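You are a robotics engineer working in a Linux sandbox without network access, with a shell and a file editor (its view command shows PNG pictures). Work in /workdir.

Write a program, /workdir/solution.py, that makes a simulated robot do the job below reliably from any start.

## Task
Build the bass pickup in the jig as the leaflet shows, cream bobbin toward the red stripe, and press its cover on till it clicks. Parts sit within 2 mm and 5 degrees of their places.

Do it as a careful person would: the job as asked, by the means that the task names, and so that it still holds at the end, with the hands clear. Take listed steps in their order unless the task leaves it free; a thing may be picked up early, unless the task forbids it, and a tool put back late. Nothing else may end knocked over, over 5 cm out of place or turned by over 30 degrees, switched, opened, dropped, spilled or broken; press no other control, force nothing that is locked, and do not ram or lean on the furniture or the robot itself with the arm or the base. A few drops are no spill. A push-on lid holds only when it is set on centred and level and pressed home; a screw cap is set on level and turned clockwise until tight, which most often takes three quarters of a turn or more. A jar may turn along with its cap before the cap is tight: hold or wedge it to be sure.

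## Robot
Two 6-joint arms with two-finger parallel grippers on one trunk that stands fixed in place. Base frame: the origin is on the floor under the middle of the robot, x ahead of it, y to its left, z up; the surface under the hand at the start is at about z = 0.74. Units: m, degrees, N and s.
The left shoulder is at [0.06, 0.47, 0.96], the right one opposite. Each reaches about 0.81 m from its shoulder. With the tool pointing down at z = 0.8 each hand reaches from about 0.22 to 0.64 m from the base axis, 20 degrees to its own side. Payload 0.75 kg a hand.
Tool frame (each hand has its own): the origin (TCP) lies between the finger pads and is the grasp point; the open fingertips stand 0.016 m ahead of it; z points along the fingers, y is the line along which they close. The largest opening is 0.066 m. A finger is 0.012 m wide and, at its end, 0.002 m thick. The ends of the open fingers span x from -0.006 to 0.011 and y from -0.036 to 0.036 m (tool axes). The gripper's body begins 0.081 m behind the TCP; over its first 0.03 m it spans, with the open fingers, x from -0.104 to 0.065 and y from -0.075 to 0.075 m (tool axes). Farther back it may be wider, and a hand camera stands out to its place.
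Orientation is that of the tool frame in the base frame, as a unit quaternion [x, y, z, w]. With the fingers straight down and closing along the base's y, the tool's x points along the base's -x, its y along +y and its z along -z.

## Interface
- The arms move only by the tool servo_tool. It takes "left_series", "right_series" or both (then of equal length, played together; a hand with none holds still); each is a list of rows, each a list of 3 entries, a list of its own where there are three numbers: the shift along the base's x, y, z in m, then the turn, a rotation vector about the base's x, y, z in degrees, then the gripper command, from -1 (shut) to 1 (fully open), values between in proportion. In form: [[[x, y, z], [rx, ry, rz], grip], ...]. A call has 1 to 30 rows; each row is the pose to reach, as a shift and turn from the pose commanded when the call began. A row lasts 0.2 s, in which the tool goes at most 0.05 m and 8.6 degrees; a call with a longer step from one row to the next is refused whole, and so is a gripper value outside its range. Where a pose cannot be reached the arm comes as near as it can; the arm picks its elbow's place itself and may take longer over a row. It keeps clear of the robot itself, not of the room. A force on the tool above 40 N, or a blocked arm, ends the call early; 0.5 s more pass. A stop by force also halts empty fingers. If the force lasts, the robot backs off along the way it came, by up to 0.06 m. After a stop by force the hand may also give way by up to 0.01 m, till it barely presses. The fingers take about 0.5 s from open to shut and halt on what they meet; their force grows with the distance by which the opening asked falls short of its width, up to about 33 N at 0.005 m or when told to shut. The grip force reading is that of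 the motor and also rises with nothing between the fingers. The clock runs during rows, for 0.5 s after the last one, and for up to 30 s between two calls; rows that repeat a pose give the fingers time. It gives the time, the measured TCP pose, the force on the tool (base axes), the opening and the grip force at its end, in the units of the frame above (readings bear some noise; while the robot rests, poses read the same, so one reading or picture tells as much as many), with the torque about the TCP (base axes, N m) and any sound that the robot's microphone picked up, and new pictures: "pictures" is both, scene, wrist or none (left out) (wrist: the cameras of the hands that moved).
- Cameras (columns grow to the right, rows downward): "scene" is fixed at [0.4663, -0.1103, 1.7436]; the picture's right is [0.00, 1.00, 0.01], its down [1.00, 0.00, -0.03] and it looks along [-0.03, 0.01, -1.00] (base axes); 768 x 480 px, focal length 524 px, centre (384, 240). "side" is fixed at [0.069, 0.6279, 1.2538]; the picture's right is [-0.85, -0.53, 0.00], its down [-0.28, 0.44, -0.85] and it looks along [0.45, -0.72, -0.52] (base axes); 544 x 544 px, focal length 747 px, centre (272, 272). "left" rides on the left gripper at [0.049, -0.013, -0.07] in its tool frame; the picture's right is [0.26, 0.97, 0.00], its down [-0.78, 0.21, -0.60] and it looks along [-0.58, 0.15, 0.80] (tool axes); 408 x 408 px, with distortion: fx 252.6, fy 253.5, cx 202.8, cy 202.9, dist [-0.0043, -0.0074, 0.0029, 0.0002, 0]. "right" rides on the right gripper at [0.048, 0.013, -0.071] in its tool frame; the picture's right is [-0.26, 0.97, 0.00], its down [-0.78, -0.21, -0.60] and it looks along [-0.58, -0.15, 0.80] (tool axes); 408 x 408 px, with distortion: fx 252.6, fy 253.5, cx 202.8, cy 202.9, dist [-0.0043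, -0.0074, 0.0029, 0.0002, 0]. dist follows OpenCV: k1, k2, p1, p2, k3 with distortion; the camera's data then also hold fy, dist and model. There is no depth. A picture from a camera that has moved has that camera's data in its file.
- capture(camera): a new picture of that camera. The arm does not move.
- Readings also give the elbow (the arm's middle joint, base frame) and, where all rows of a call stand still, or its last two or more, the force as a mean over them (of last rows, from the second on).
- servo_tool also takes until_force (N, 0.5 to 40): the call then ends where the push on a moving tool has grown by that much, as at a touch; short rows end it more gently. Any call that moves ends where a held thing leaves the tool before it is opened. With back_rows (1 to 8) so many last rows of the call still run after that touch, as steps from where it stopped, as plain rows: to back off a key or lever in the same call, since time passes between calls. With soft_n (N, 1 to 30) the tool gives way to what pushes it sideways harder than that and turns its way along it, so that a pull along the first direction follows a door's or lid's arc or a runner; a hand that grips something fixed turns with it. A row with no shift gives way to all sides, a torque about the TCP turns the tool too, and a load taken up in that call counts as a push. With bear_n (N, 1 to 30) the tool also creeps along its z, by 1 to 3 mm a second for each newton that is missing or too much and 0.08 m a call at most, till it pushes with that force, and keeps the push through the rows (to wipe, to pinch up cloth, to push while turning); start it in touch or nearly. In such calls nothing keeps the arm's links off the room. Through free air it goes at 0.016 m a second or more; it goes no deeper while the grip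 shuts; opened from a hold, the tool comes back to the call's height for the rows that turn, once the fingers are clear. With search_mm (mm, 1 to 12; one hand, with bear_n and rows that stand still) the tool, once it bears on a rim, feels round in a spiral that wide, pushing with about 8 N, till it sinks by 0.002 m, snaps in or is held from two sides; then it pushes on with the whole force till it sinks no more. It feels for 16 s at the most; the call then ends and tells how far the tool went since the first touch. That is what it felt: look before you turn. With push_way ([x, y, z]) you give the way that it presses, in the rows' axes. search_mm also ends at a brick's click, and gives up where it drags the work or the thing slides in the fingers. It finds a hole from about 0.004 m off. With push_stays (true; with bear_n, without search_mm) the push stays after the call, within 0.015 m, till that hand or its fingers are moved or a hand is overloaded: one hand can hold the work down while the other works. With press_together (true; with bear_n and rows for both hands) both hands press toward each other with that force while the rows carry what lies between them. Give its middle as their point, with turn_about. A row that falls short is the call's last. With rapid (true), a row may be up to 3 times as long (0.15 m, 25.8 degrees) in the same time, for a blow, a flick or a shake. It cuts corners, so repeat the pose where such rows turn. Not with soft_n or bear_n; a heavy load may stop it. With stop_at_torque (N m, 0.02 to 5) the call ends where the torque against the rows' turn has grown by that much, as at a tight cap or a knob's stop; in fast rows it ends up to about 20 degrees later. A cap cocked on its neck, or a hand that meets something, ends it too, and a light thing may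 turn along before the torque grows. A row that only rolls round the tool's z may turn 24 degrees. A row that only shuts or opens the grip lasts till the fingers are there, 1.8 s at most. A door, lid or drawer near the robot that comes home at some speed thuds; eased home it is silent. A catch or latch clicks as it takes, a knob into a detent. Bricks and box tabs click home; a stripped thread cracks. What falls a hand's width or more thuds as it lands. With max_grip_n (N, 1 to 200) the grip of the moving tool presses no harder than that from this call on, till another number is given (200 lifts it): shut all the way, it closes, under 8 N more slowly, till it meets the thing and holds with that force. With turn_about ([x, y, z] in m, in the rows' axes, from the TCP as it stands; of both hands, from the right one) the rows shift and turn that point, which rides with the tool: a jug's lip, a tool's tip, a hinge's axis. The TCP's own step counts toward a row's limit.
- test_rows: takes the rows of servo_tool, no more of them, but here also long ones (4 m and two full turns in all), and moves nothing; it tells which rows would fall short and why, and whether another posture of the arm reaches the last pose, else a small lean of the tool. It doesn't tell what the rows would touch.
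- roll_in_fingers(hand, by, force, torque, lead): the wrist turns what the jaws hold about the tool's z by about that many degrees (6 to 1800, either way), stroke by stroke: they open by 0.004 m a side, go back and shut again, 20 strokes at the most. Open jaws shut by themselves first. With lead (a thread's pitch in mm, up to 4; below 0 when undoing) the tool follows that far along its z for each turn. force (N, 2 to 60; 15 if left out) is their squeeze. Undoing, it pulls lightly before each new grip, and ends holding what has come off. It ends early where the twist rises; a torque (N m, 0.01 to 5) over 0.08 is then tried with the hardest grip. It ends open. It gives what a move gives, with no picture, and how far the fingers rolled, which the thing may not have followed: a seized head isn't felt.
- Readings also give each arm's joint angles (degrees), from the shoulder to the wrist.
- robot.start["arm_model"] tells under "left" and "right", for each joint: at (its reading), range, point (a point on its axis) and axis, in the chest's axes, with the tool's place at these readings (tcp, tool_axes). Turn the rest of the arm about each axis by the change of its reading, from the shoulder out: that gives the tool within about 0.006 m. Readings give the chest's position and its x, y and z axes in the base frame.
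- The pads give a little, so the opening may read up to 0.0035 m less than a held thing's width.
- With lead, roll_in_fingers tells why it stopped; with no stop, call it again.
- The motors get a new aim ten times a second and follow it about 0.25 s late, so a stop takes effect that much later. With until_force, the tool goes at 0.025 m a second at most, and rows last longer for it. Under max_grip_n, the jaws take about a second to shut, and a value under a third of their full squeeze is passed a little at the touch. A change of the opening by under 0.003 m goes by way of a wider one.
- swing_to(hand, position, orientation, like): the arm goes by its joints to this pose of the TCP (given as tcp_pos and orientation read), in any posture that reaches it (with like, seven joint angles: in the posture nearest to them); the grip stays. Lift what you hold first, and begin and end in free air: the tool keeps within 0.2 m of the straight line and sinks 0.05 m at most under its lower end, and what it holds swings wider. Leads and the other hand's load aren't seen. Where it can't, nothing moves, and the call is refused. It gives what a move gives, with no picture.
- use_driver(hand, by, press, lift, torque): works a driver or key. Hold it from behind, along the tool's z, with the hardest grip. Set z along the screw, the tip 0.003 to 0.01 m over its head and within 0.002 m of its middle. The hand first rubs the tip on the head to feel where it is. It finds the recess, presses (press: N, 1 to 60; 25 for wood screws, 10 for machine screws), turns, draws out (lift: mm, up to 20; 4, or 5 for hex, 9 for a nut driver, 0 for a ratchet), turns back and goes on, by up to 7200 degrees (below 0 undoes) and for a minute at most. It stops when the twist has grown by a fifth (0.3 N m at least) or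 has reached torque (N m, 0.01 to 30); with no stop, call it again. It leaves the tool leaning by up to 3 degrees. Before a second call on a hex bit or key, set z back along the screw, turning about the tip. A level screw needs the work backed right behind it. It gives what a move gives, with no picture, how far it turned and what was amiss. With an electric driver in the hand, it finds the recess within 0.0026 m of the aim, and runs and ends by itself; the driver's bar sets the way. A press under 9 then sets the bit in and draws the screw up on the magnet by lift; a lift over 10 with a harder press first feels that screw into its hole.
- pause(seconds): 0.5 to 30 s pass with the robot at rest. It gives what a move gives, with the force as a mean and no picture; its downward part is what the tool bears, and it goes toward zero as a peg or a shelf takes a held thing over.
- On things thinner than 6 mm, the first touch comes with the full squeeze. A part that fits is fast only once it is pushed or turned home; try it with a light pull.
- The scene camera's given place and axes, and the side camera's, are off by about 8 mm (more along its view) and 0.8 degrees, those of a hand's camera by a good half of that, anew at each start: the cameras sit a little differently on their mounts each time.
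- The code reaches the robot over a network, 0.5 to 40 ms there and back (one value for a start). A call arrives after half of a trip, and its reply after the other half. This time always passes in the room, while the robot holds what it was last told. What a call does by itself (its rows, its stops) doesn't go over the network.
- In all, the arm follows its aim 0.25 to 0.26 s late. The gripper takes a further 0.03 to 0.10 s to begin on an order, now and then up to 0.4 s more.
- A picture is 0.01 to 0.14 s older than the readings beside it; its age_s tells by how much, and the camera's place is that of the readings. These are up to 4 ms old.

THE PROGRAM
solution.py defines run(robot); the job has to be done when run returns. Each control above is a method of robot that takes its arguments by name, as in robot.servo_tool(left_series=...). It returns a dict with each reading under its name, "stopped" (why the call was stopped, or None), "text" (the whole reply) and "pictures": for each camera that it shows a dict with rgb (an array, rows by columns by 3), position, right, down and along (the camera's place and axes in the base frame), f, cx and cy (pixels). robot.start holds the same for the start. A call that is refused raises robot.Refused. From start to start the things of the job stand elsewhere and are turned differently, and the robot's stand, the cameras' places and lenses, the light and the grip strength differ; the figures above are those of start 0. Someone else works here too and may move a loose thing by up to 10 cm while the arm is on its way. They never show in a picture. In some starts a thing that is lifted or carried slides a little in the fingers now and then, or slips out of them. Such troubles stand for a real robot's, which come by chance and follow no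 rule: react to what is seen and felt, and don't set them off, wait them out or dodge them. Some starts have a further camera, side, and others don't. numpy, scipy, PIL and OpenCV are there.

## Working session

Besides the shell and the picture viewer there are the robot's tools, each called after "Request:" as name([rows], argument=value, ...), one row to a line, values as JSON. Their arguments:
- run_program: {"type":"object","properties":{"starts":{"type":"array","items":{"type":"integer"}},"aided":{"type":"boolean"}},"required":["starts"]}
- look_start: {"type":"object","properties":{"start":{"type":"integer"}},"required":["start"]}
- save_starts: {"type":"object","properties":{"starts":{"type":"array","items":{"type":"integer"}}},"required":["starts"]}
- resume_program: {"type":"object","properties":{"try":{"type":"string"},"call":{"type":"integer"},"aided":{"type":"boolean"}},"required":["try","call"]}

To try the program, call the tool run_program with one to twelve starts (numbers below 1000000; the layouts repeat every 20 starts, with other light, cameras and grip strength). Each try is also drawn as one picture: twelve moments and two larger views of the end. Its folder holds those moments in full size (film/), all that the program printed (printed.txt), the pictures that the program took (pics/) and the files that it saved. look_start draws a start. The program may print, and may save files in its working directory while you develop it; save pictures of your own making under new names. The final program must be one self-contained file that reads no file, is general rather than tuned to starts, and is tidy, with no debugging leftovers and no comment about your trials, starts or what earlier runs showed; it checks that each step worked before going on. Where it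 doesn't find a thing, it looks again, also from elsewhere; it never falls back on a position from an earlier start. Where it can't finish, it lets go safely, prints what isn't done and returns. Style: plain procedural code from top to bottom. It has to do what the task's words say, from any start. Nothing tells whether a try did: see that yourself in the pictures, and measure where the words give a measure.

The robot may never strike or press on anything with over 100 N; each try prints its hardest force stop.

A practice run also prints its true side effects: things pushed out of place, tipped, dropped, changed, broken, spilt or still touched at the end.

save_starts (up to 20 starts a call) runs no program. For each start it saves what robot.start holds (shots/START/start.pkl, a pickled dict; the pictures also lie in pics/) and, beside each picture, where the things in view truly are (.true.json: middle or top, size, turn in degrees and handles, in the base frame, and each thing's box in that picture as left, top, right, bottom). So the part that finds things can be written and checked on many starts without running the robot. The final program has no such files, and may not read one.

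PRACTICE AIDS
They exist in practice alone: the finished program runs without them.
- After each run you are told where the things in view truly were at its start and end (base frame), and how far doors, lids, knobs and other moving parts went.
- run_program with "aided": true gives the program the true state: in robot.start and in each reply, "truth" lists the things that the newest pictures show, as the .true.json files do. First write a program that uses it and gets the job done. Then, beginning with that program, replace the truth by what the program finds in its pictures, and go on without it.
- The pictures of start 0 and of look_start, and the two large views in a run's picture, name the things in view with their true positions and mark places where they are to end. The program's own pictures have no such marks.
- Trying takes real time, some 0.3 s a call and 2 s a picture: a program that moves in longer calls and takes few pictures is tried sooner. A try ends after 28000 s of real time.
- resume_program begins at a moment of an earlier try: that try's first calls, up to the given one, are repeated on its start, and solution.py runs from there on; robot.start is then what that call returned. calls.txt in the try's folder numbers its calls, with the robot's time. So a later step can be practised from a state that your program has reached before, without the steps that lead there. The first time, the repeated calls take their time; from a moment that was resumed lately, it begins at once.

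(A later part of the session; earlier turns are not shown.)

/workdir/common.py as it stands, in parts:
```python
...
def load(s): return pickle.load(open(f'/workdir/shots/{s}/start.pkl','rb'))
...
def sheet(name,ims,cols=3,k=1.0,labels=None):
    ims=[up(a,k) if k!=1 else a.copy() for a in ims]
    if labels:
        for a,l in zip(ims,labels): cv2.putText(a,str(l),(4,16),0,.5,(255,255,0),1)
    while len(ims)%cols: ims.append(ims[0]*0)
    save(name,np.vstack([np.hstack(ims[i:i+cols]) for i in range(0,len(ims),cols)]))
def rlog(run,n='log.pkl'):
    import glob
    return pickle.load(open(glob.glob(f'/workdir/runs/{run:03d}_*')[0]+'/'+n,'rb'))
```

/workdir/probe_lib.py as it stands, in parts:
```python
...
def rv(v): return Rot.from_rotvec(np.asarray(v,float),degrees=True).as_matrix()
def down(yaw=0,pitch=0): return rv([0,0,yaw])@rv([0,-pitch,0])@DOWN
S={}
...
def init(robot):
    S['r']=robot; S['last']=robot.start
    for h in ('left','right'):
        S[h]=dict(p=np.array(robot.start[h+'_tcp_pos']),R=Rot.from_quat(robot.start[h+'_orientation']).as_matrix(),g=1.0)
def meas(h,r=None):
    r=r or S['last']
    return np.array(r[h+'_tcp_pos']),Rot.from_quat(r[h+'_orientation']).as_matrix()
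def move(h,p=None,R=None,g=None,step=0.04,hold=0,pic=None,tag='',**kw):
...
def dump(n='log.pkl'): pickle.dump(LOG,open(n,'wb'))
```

View /workdir/v/a.png

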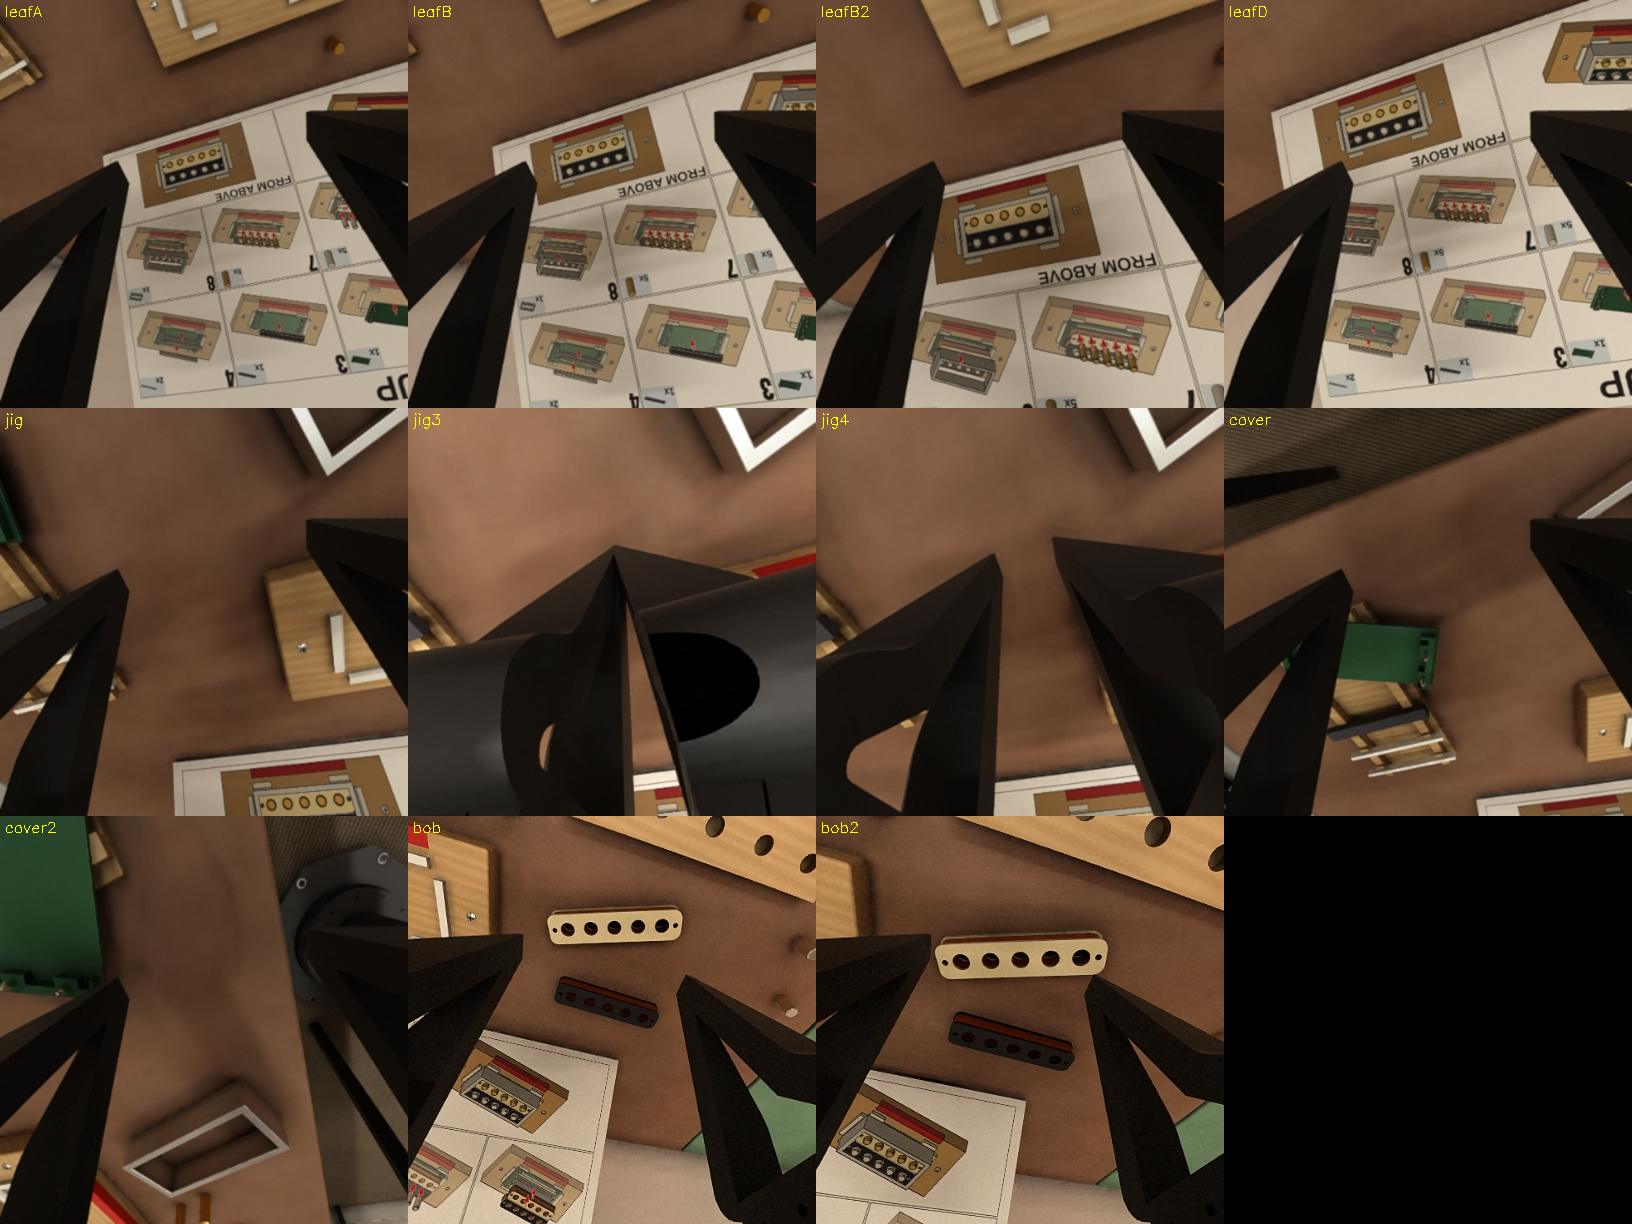

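```bash
cd /workdir; cat >> probe_lib.py <<'E'
UP=np.hypot(0.3,0.05955); UPA=np.degrees(np.arctan2(0.05955,0.3)); FORE=0.3; HAND=0.1997
SH={'left':np.array([0.06,0.47,0.96]),'right':np.array([0.06,-0.47,0.96])}
def Rz(a): return rv([0,0,a])
def Ry(a): return rv([0,a,0])
def Rx(a): return rv([a,0,0])
def fk(h,q):
    s=1 if h=='right' else -1
    A=Rz(s*q[0]); p=SH[h]+A@Ry(q[1]+UPA)@[0,0,UP]
    B=A@Ry(q[1]+q[2]); p=p+B@[0,0,FORE]
    R=B@Rz(s*q[3])@Ry(q[4])@Rz(s*q[5])
    return p+R@[0,0,HAND],R
def ik(h,p,R):
    s=1 if h=='right' else -1
    w=np.asarray(p)-R[:,2]*HAND-SH[h]; d=np.linalg.norm(w)
    if d>0.600: return None
    q1=np.degrees(np.arctan2(w[1],w[0]))
    bend=np.degrees(np.arccos((d*d-UP**2-FORE**2)/(2*UP*FORE)))
    a=np.degrees(np.arccos(w[2]/d))-np.degrees(np.arccos((d*d+UP**2-FORE**2)/(2*UP*d)))
    M=(Rz(q1)@Ry(a+bend)).T@R
    e=Rot.from_matrix(M).as_euler('ZYZ',degrees=True)
    return np.array([s*q1,a-UPA,bend+UPA,s*e[0],e[1],s*e[2]])
def look(h,target,R,dist,**kw):
    s=1 if h=='right' else -1
    cam=np.array([.048,.013*s,-.071]); al=np.array([-.58,-.15*s,.80])
    p=np.array(target)-R@(cam+al*dist)
    q=ik(h,p,R)
    if q is None or abs(q[5])>173 or q[1]>69 or q[4]>124 or p[2]<0.79: print('SKIP',kw.get('tag'),p,q); return
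    return move(h,p,R,pic='wrist',hold=2,**kw)
E
python3 -c "
from common import *
from probe_lib import *
for l in rlog(2):
    h=l['h'];r=l['r'];q=np.delete(r[h+'_joint angles'],2);p,R=fk(h,q);mp,mR=meas(h,r)
    qq=ik(h,mp,mR)
    print(h,((p-mp)*1000).round(1),Rot.from_matrix(R@mR.T).as_rotvec(degrees=True).round(2),None if qq is None else (qq-q).round(2))
    if r.get('pictures'):
        c=r['pictures'][h]; print('     ',(mR.T@(c['position']-mp)).round(4),(mR.T@c['along']).round(4),(mR.T@c['right']).round(4))
for s in range(20):
    d=load(s);o=[]
    for h in ('left','right'):
        c=d['pictures'][h];mp,mR=meas(h,d)
        g=cv2.cvtColor(c['rgb'],cv2.COLOR_RGB2GRAY).astype(np.float32)
        gr=lambda g:np.hypot(cv2.Sobel(g,-1,1,0),cv2.Sobel(g,-1,0,1))
        o+=[round(float(np.percentile(gr(g),99.5)/np.percentile(gr(cv2.GaussianBlur(g,(0,0),2)),99.5)),2),round(float(np.median(abs(g-cv2.GaussianBlur(g,(0,0),1.5)))),2),(mR.T@(c['position']-mp)).round(4),(mR.T@c['along']).round(3),c['dist'][0],c['cx']]
    print(s,*o)
sheet('a',[load(s)['pictures']['right']['rgb'] for s in range(20)],5,0.8,range(20))
"
```

```text
left [0.1 0.1 0.4] [ 0.   -0.04  0.09] [ 0.01  0.02  0.06  0.02 -0.04 -0.08]
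right [-0.3  0.2  0.2] [-0.02  0.03  0.15] [-0.03 -0.    0.05 -0.02 -0.07  0.13]
      [ 0.0481  0.0125 -0.0709] [-0.5779 -0.1518  0.8019] [-2.548e-01  9.670e-01 -4.000e-04]
right [-0.2  0.1  0.3] [-0.02 -0.07  0.05] None
      [ 0.0481  0.0125 -0.071 ] [-0.5786 -0.152   0.8013] [-0.2558  0.9667 -0.0014]
right [-0.1  0.2 -0.2] [-0.    0.14  0.06] [ 0.01 -0.19  0.35 -0.09 -0.28  0.1 ]
      [ 0.0478  0.0125 -0.0708] [-0.5772 -0.1516  0.8024] [-0.2557  0.9667 -0.0013]
right [-0.4  0.7  0.5] [-0.01  0.05  0.11] None
      [ 0.0479  0.0127 -0.0708] [-0.5776 -0.1522  0.802 ] [-2.555e-01  9.667e-01 -4.000e-04]
right [-0.   0.1  0.3] [ 0.02  0.02 -0.03] None
      [ 0.0477  0.0125 -0.0709] [-0.5774 -0.1518  0.8022] [-0.2566  0.9666 -0.0018]
right [-0.4  0.3 -0.3] [0.02 0.11 0.01] [-0.02 -0.06  0.03 -0.08 -0.06  0.03]
      [ 0.0479  0.0125 -0.0707] [-0.5774 -0.1515  0.8023] [-0.2552  0.9668 -0.0011]
right [ 0.5 -0.3  0.2] [0.02 0.07 0.01] [ 0.08 -0.05  0.14 -0.05 -0.15  0.1 ]
      [ 0.0477  0.0123 -0.0709] [-0.5766 -0.152   0.8028] [-0.2564  0.9665 -0.001 ]
right [0.4 0.1 0.2] [-0.02  0.07  0.07] [ 0.02 -0.08  0.21 -0.   -0.2   0.07]
      [ 0.048   0.0124 -0.071 ] [-0.577  -0.1521  0.8026] [-2.541e-01  9.672e-01  7.000e-04]
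right [ 0.4 -0.2  0.4] [-0.03 -0.05  0.  ] [ 0.02  0.03  0.04  0.06 -0.04 -0.01]
      [ 0.048   0.0123 -0.0707] [-0.5776 -0.1525  0.8019] [-2.555e-01  9.668e-01 -2.000e-04]
right [0.2 0.3 0.3] [-0.    0.05  0.08] [-0.07 -0.01  0.1   0.01 -0.14  0.  ]
      [ 0.0478  0.0128 -0.0712] [-0.5767 -0.1519  0.8027] [-2.557e-01  9.668e-01 -8.000e-04]
right [ 0.  -0.1  0. ] [ 0.03 -0.05 -0.09] [ 0.05  0.03 -0.04 -0.06  0.06 -0.  ]
      [ 0.0482  0.0125 -0.0709] [-0.5786 -0.1525  0.8012] [-0.2568  0.9664 -0.0015]
right [0.3 0.  0.3] [-0.02 -0.04  0.06] [-0.02  0.04  0.03  0.04 -0.04  0.02]
      [ 0.0484  0.0125 -0.0709] [-0.5783 -0.1531  0.8014] [-2.551e-01  9.669e-01  6.000e-04]
right [0.6 0.4 0.3] [ 0.1  -0.05  0.06] [-0.   -0.    0.09 -0.15 -0.05  0.18]
      [ 0.0477  0.0129 -0.0707] [-0.5765 -0.1507  0.803 ] [-0.2542  0.9673 -0.001 ]
right [ 0.1 -0.1 -0.1] [-0.02  0.08 -0.01] [ 0.04 -0.06  0.06 -0.04 -0.08  0.05]
      [ 0.0481  0.0126 -0.0708] [-0.5765 -0.1519  0.8028] [-2.556e-01  9.668e-01 -6.000e-04]
right [ 0.1 -0.1 -0. ] [-0.03  0.03 -0.  ] [ 0.02 -0.02  0.04  0.   -0.05  0.02]
      [ 0.0484  0.0127 -0.0708] [-0.5778 -0.1531  0.8016] [-0.2561  0.9667 -0.    ]
right [ 0.1  0.3 -0.1] [-0.08  0.11 -0.03] [-0.1  -0.1   0.07  0.06 -0.08 -0.15]
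left [ 0.4  0.3 -0.5] [0.01 0.08 0.04] [ 0.06 -0.13  0.16 -0.04 -0.09  0.02]
      [ 0.0485 -0.0136 -0.0706] [-0.5767  0.1541  0.8023] [ 2.571e-01  9.663e-01 -8.000e-04]
left [0.1 0.2 0.2] [-0.1   0.07 -0.03] [ 0.06  0.06 -0.09 -0.13  0.04  0.11]
      [ 0.0487 -0.0132 -0.0709] [-0.5773  0.1527  0.8022] [2.563e-01 9.665e-01 4.000e-04]
0 3.25 1.67 [ 0.0487 -0.0136 -0.0709] [-0.577  0.155  0.802] -0.0043 202.8 2.34 0.88 [ 0.0481  0.0124 -0.0707] [-0.578 -0.153  0.802] -0.0043 202.8
1 2.06 1.56 [ 0.0487 -0.0127 -0.0718] [-0.578  0.153  0.802] -0.0043 202.8 1.97 1.53 [ 0.0484  0.0131 -0.0708] [-0.577 -0.153  0.802] -0.0043 202.8
2 1.84 1.2 [ 0.0484 -0.0123 -0.0717] [-0.577  0.154  0.802] -0.0043 202.8 1.89 1.4 [ 0.0481  0.013  -0.0706] [-0.577 -0.152  0.802] -0.0043 202.8
3 2.24 1.99 [ 0.0475 -0.0126 -0.0721] [-0.575  0.152  0.804] -0.0043 202.8 2.17 1.91 [ 0.0474  0.0126 -0.0711] [-0.575 -0.154  0.803] -0.0043 202.8
4 2.27 1.05 [ 0.0486 -0.0127 -0.0716] [-0.574  0.152  0.804] -0.0043 202.8 2.51 0.81 [ 0.0482  0.0132 -0.0708] [-0.575 -0.155  0.803] -0.0043 202.8
5 3.15 0.89 [ 0.0488 -0.0125 -0.072 ] [-0.574  0.154  0.804] -0.0043 202.8 1.99 1.73 [ 0.0484  0.0134 -0.0707] [-0.574 -0.154  0.804] -0.0043 202.8
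6 2.45 0.76 [ 0.049  -0.0129 -0.0718] [-0.578  0.152  0.801] -0.0043 202.8 2.12 0.99 [ 0.0485  0.013  -0.0708] [-0.577 -0.155  0.802] -0.0043 202.8
7 2.21 0.78 [ 0.0477 -0.0125 -0.0717] [-0.576  0.152  0.803] -0.0043 202.8 2.46 2.49 [ 0.048   0.0127 -0.0706] [-0.578 -0.154  0.801] -0.0043 202.8
8 2.09 1.5 [ 0.0482 -0.0128 -0.0716] [-0.574  0.153  0.804] -0.0043 202.8 2.35 1.42 [ 0.0485  0.0126 -0.0706] [-0.575 -0.152  0.804] -0.0043 202.8
9 2.12 0.62 [ 0.0457 -0.0127 -0.0692] [-0.578  0.152  0.802] -0.0043 202.8 2.34 1.34 [ 0.0479  0.0127 -0.0711] [-0.577 -0.155  0.802] -0.0043 202.8
10 3.15 0.86 [ 0.048  -0.0132 -0.0718] [-0.577  0.152  0.802] -0.0043 202.8 2.53 1.77 [ 0.0486  0.0128 -0.0708] [-0.577 -0.154  0.802] -0.0043 202.8
11 2.6 0.76 [ 0.0473 -0.0127 -0.0715] [-0.576  0.155  0.802] -0.0043 202.8 2.61 1.13 [ 0.0477  0.0127 -0.071 ] [-0.577 -0.153  0.802] -0.0043 202.8
12 2.74 1.14 [ 0.0476 -0.0126 -0.0716] [-0.576  0.154  0.803] -0.0043 202.8 2.34 1.37 [ 0.0478  0.0125 -0.071 ] [-0.575 -0.152  0.804] -0.0043 202.8
13 2.23 1.0 [ 0.0483 -0.0128 -0.0716] [-0.575  0.153  0.804] -0.0043 202.8 1.9 0.93 [ 0.0484  0.0129 -0.0709] [-0.576 -0.152  0.803] -0.0043 202.8
14 2.4 1.36 [ 0.0487 -0.0121 -0.0719] [-0.576  0.151  0.804] -0.0043 202.8 2.81 1.81 [ 0.0464  0.0129 -0.0686] [-0.575 -0.154  0.804] -0.0043 202.8
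15 2.04 0.63 [ 0.0477 -0.0122 -0.0722] [-0.578  0.153  0.802] -0.0043 202.8 2.2 1.29 [ 0.0496  0.0134 -0.0698] [-0.577 -0.153  0.802] -0.0043 202.8
16 2.3 1.58 [ 0.0485 -0.0131 -0.0715] [-0.578  0.151  0.802] -0.0043 202.8 1.91 1.41 [ 0.0485  0.0127 -0.0709] [-0.578 -0.154  0.801] -0.0043 202.8
17 3.2 0.88 [ 0.0473 -0.0125 -0.072 ] [-0.574  0.151  0.805] -0.0043 202.8 2.67 2.18 [ 0.0475  0.0124 -0.071 ] [-0.576 -0.153  0.803] -0.0043 202.8
18 2.27 1.41 [ 0.0472 -0.0127 -0.0719] [-0.576  0.153  0.803] -0.0043 202.8 2.48 1.81 [ 0.0477  0.0126 -0.0707] [-0.577 -0.152  0.802] -0.0043 202.8
19 1.99 1.41 [ 0.0475 -0.0125 -0.0715] [-0.578  0.152  0.802] -0.0043 202.8 2.71 1.24 [ 0.0478  0.0128 -0.0708] [-0.577 -0.154  0.802] -0.0043 202.8
```

View /workdir/v/a.png

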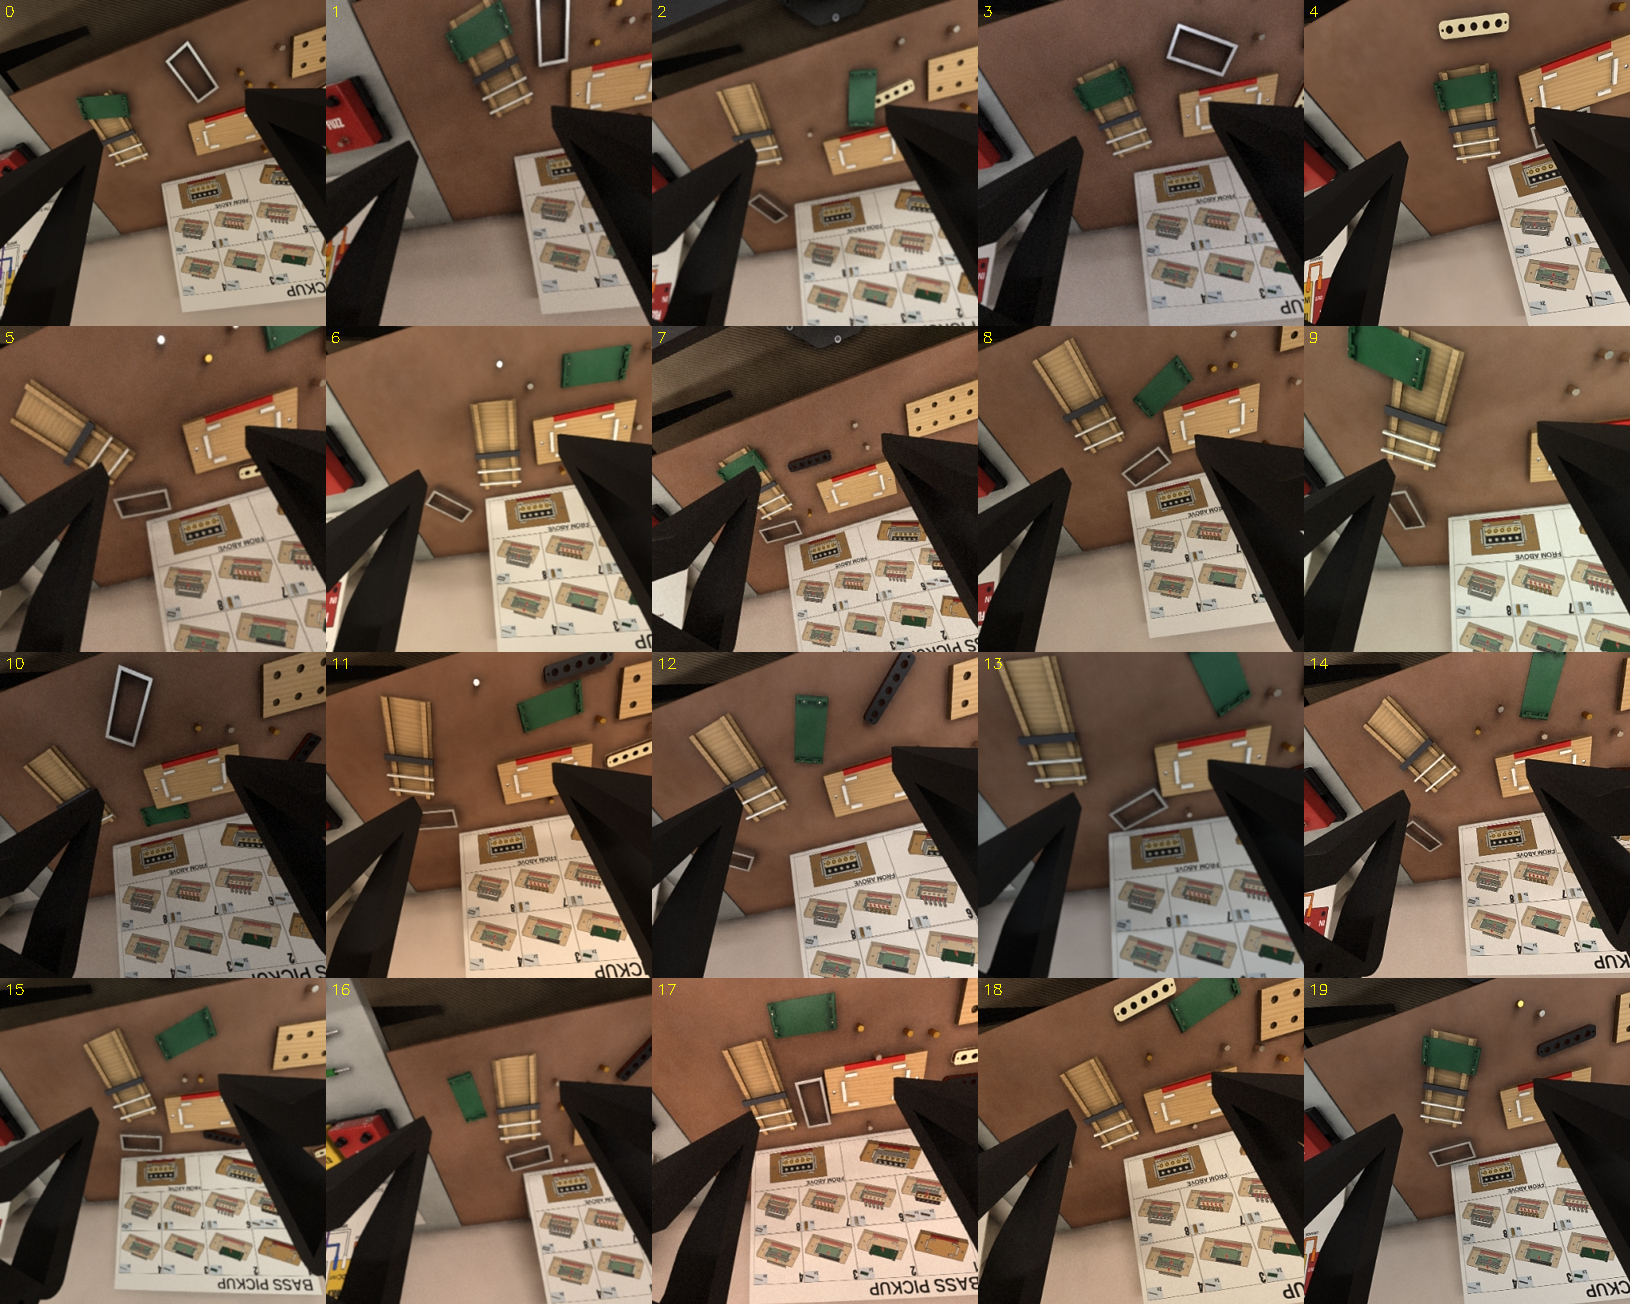

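```bash
cd /workdir; cat probe_lib.py > solution.py; cat >> solution.py <<'E'
def run(robot):
    init(robot)
    move('left',[0.25,0.35,1.0],down(0))
    move('right',[0.25,-0.5,1.0],down(0),pic='both',tag='scene')
    def tour(h,name,T,views):
        for i,(yaw,pit,d) in enumerate(views):
            p=S[h]['p'].copy()
            if p[2]<0.82: p[2]=0.83; move(h,p)
            look(h,T,down(yaw,pit),d,tag=f'{name}{i}')
    tour('right','plate',[.35,-.243,.745],[(0,0,.16),(0,-25,.145),(0,10,.17),(45,0,.15),(90,0,.15),(90,-25,.14),(135,0,.15),(180,0,.15),(90,10,.17),(0,0,.2),(-45,0,.15),(-90,0,.15),(-90,-20,.14)])
    tour('right','rack',[.47,-.345,.755],[(-90,-20,.16),(-90,0,.18),(0,0,.2),(0,-15,.16),(90,0,.17)])
    tour('right','cover',[.487,-.263,.755],[(90,0,.17),(45,0,.16),(0,0,.17),(0,-15,.15),(-45,0,.16),(-90,0,.16),(-90,-25,.15)])
    tour('right','jig',[.472,-.147,.76],[(-90,-25,.15),(-90,-25,.22),(-90,-10,.18),(-90,-20,.135),(-60,-10,.2),(-30,0,.2),(0,10,.2),(0,15,.17),(0,20,.26),(45,15,.2),(90,15,.17),(90,25,.22),(90,5,.2),(135,0,.18),(180,0,.18),(180,-20,.15),(180,-25,.22),(120,0,.25)])
    move('right',[0.3,-0.4,0.95],down(0))
    for g in (1,0.5,0,-0.35,-0.7,-1): move('right',[0.35,-0.243,0.85],down(0,-20),g=g,hold=4,pic='wrist',tag=f'g{g}')
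    move('right',[0.25,-0.5,1.0],down(0))
    tour('left','bob',[.47,.04,.75],[(0,15,.18),(-45,10,.16),(-90,0,.15),(-180,-20,.14),(-180,0,.15),(-90,10,.17),(0,20,.2),(90,-20,.14),(90,0,.15)])
    tour('left','hold',[.362,.065,.755],[(90,-20,.2),(0,0,.2),(-90,0,.18),(0,-20,.15)])
    tour('left','pole',[.446,.15,.755],[(0,0,.145),(90,-20,.135),(0,15,.17)])
    dump()
E
```

```text
(no output)
```

Request:
run_program(starts=[17], aided=true)

```text
start 17: the program ran to its end; ended at 169 s after 98 calls; force stops 0; side effects: none; picture: runs/004_start17/film.png
truly, at the start (base frame, m): pickup base plate middle [0.35, -0.243, 0.748], turned -93.0 degrees; ferrite bar middle [0.466, -0.345, 0.757], turned -87.0 degrees; spacer strip middle [0.501, -0.343, 0.757], turned -87.0 degrees; spacer strip middle [0.532, -0.342, 0.757], turned -87.0 degrees; cream bobbin middle [0.457, 0.042, 0.746], turned 89.0 degrees; gold pole piece middle [0.379, -0.16, 0.752], turned 132.0 degrees; gold pole piece middle [0.446, 0.15, 0.752], turned -128.0 degrees; gold pole piece middle [0.4, -0.087, 0.752], turned 159.0 degrees; gold pole piece middle [0.408, -0.048, 0.752], turned -140.0 degrees; gold pole piece middle [0.564, 0.006, 0.752], turned 124.0 degrees; black bobbin middle [0.504, 0.035, 0.746], turned 86.0 degrees; silver pole piece middle [0.592, 0.101, 0.752], turned 146.0 degrees; silver pole piece middle [0.568, -0.15, 0.752], turned -31.0 degrees; silver pole piece middle [0.294, -0.01, 0.752], turned -103.0 degrees; silver pole piece middle [0.313, -0.095, 0.752], turned -175.0 degrees; silver pole piece middle [0.427, -0.134, 0.752], turned -108.0 degrees
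truly, at the end (base frame, m): pickup base plate middle [0.35, -0.243, 0.748], turned -93.0 degrees; ferrite bar middle [0.466, -0.345, 0.757], turned -87.0 degrees; spacer strip middle [0.501, -0.343, 0.757], turned -87.0 degrees; spacer strip middle [0.532, -0.342, 0.757], turned -87.0 degrees; cream bobbin middle [0.457, 0.042, 0.746], turned 89.0 degrees; gold pole piece middle [0.379, -0.16, 0.752], turned 132.0 degrees; gold pole piece middle [0.446, 0.15, 0.752], turned -128.0 degrees; gold pole piece middle [0.4, -0.087, 0.752], turned 159.0 degrees; gold pole piece middle [0.408, -0.048, 0.752], turned -140.0 degrees; gold pole piece middle [0.564, 0.006, 0.752], turned 124.0 degrees; black bobbin middle [0.504, 0.035, 0.746], turned 86.0 degrees; silver pole piece middle [0.592, 0.101, 0.752], turned 146.0 degrees; silver pole piece middle [0.568, -0.15, 0.752], turned -31.0 degrees; silver pole piece middle [0.294, -0.01, 0.752], turned -103.0 degrees; silver pole piece middle [0.313, -0.095, 0.752], turned -175.0 degrees; silver pole piece middle [0.427, -0.134, 0.752], turned -108.0 degrees
0 q [39.5, 43.6, 0.0, 71.6, 10.1, 62.6, -55.0] None
bob6 left t 142.2 cmd [0.3757 0.023  0.8104] err mm [-3.3  7.1  2.1] rot [-0.13  0.08 -0.6 ] F [-3.0, 7.5, 0.8] w 0.066 0.0 q [60.9, 40.8, 0.0, 78.7, -21.9, 52.2, 72.6] None
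 left t 142.9 cmd [0.3757 0.023  0.83  ] err mm [ -5.    7.9 -12.2] rot [ 1.09  0.66 -0.27] F [-1.6, 3.7, -2.3] w 0.066 0.1 q [61.1, 40.8, 0.0, 77.4, -21.3, 55.0, 71.8] None
bob7 left t 146.4 cmd [0.478  0.0228 0.7999] err mm [-6.7  4.2  0.9] rot [ 1.7  -0.25 -0.04] F [-4.3, 3.8, 0.7] w 0.066 0.1 q [42.8, 53.5, 0.0, 55.9, 15.4, 58.6, 126.0] None
 left t 147.2 cmd [0.478  0.0228 0.83  ] err mm [-10.3   7.2 -25.1] rot [2.93 1.35 0.17] F [-2.2, 1.1, -3.2] w 0.066 0.0 q [42.8, 53.6, 0.0, 54.7, 15.1, 61.7, 127.1] None
SKIP bob8 [0.4795 0.001  0.799 ] None
hold0 left t 148.7 cmd [0.379  0.0315 0.8619] err mm [ -3.1   5.7 -12.6] rot [2.59 0.54 0.23] F [5.2, -6.2, -2.3] w 0.066 0.1 q [49.6, 34.9, 0.0, 81.1, 14.7, 51.7, 132.1] None
hold1 left t 152.0 cmd [0.294 0.048 0.844] err mm [-2.8  5.  -9.7] rot [0.69 0.57 0.69] F [3.9, -6.8, -1.8] w 0.066 0.1 q [60.9, 33.6, 0.0, 84.8, 0.3, 62.5, 61.4] None
hold2 left t 155.4 cmd [0.348  0.1214 0.828 ] err mm [-5.1  4.8 -4.8] rot [1.22 2.67 0.16] F [4.8, -5.4, -1.2] w 0.066 0.0 q [50.0, 30.6, 0.0, 92.8, 1.5, 59.3, -40.7] None
hold3 left t 158.7 cmd [0.3421 0.0555 0.8144] err mm [-5.1  6.1  2.9] rot [-0.34 -0.08  0.06] F [-7.0, 6.7, 0.2] w 0.066 0.0 q [49.7, 46.4, 0.0, 67.0, 15.5, 80.0, 45.3] None
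 left t 159.5 cmd [0.3421 0.0555 0.83  ] err mm [-7.2  8.5 -9.2] rot [0.64 0.85 0.35] F [-3.5, 3.1, -1.2] w 0.066 0.0 q [49.7, 46.4, 0.0, 66.3, 15.5, 81.8, 45.9] None
pole0 left t 161.0 cmd [0.4099 0.1412 0.8   ] err mm [-7.1  4.1 -8.8] rot [0.34 1.6  0.23] F [6.4, -5.1, -1.7] w 0.066 0.0 q [43.0, 37.6, 0.0, 87.0, 1.1, 56.8, 42.6] None
 left t 161.8 cmd [0.4099 0.1412 0.83  ] err mm [ -9.1   6.6 -11.6] rot [0.57 1.95 0.11] F [-0.6, 0.9, -2.7] w 0.066 0.1 q [43.0, 34.5, 0.0, 86.8, 1.0, 60.6, 42.6] None
pole1 left t 165.1 cmd [0.4532 0.1342 0.8001] err mm [-2.3  2.   7.4] rot [ 1.04 -0.7   0.21] F [1.7, -1.8, 1.8] w 0.066 0.1 q [34.7, 36.2, 0.0, 88.4, 21.5, 45.7, 110.8] None
 left t 165.8 cmd [0.4532 0.1342 0.83  ] err mm [ -9.3   7.1 -15.4] rot [2.35 1.28 0.27] F [-0.5, 0.1, -3.2] w 0.066 0.2 q [34.6, 35.2, 0.0, 88.4, 20.2, 48.9, 112.7] None
pole2 left t 169.2 cmd [0.3803 0.1375 0.8047] err mm [-4.7  6.6 -6.5] rot [0.45 1.11 0.06] F [5.1, -5.1, -1.7] w 0.066 0.2 q [50.7, 29.5, 0.0, 102.3, -16.9, 41.0, 62.7] None
```

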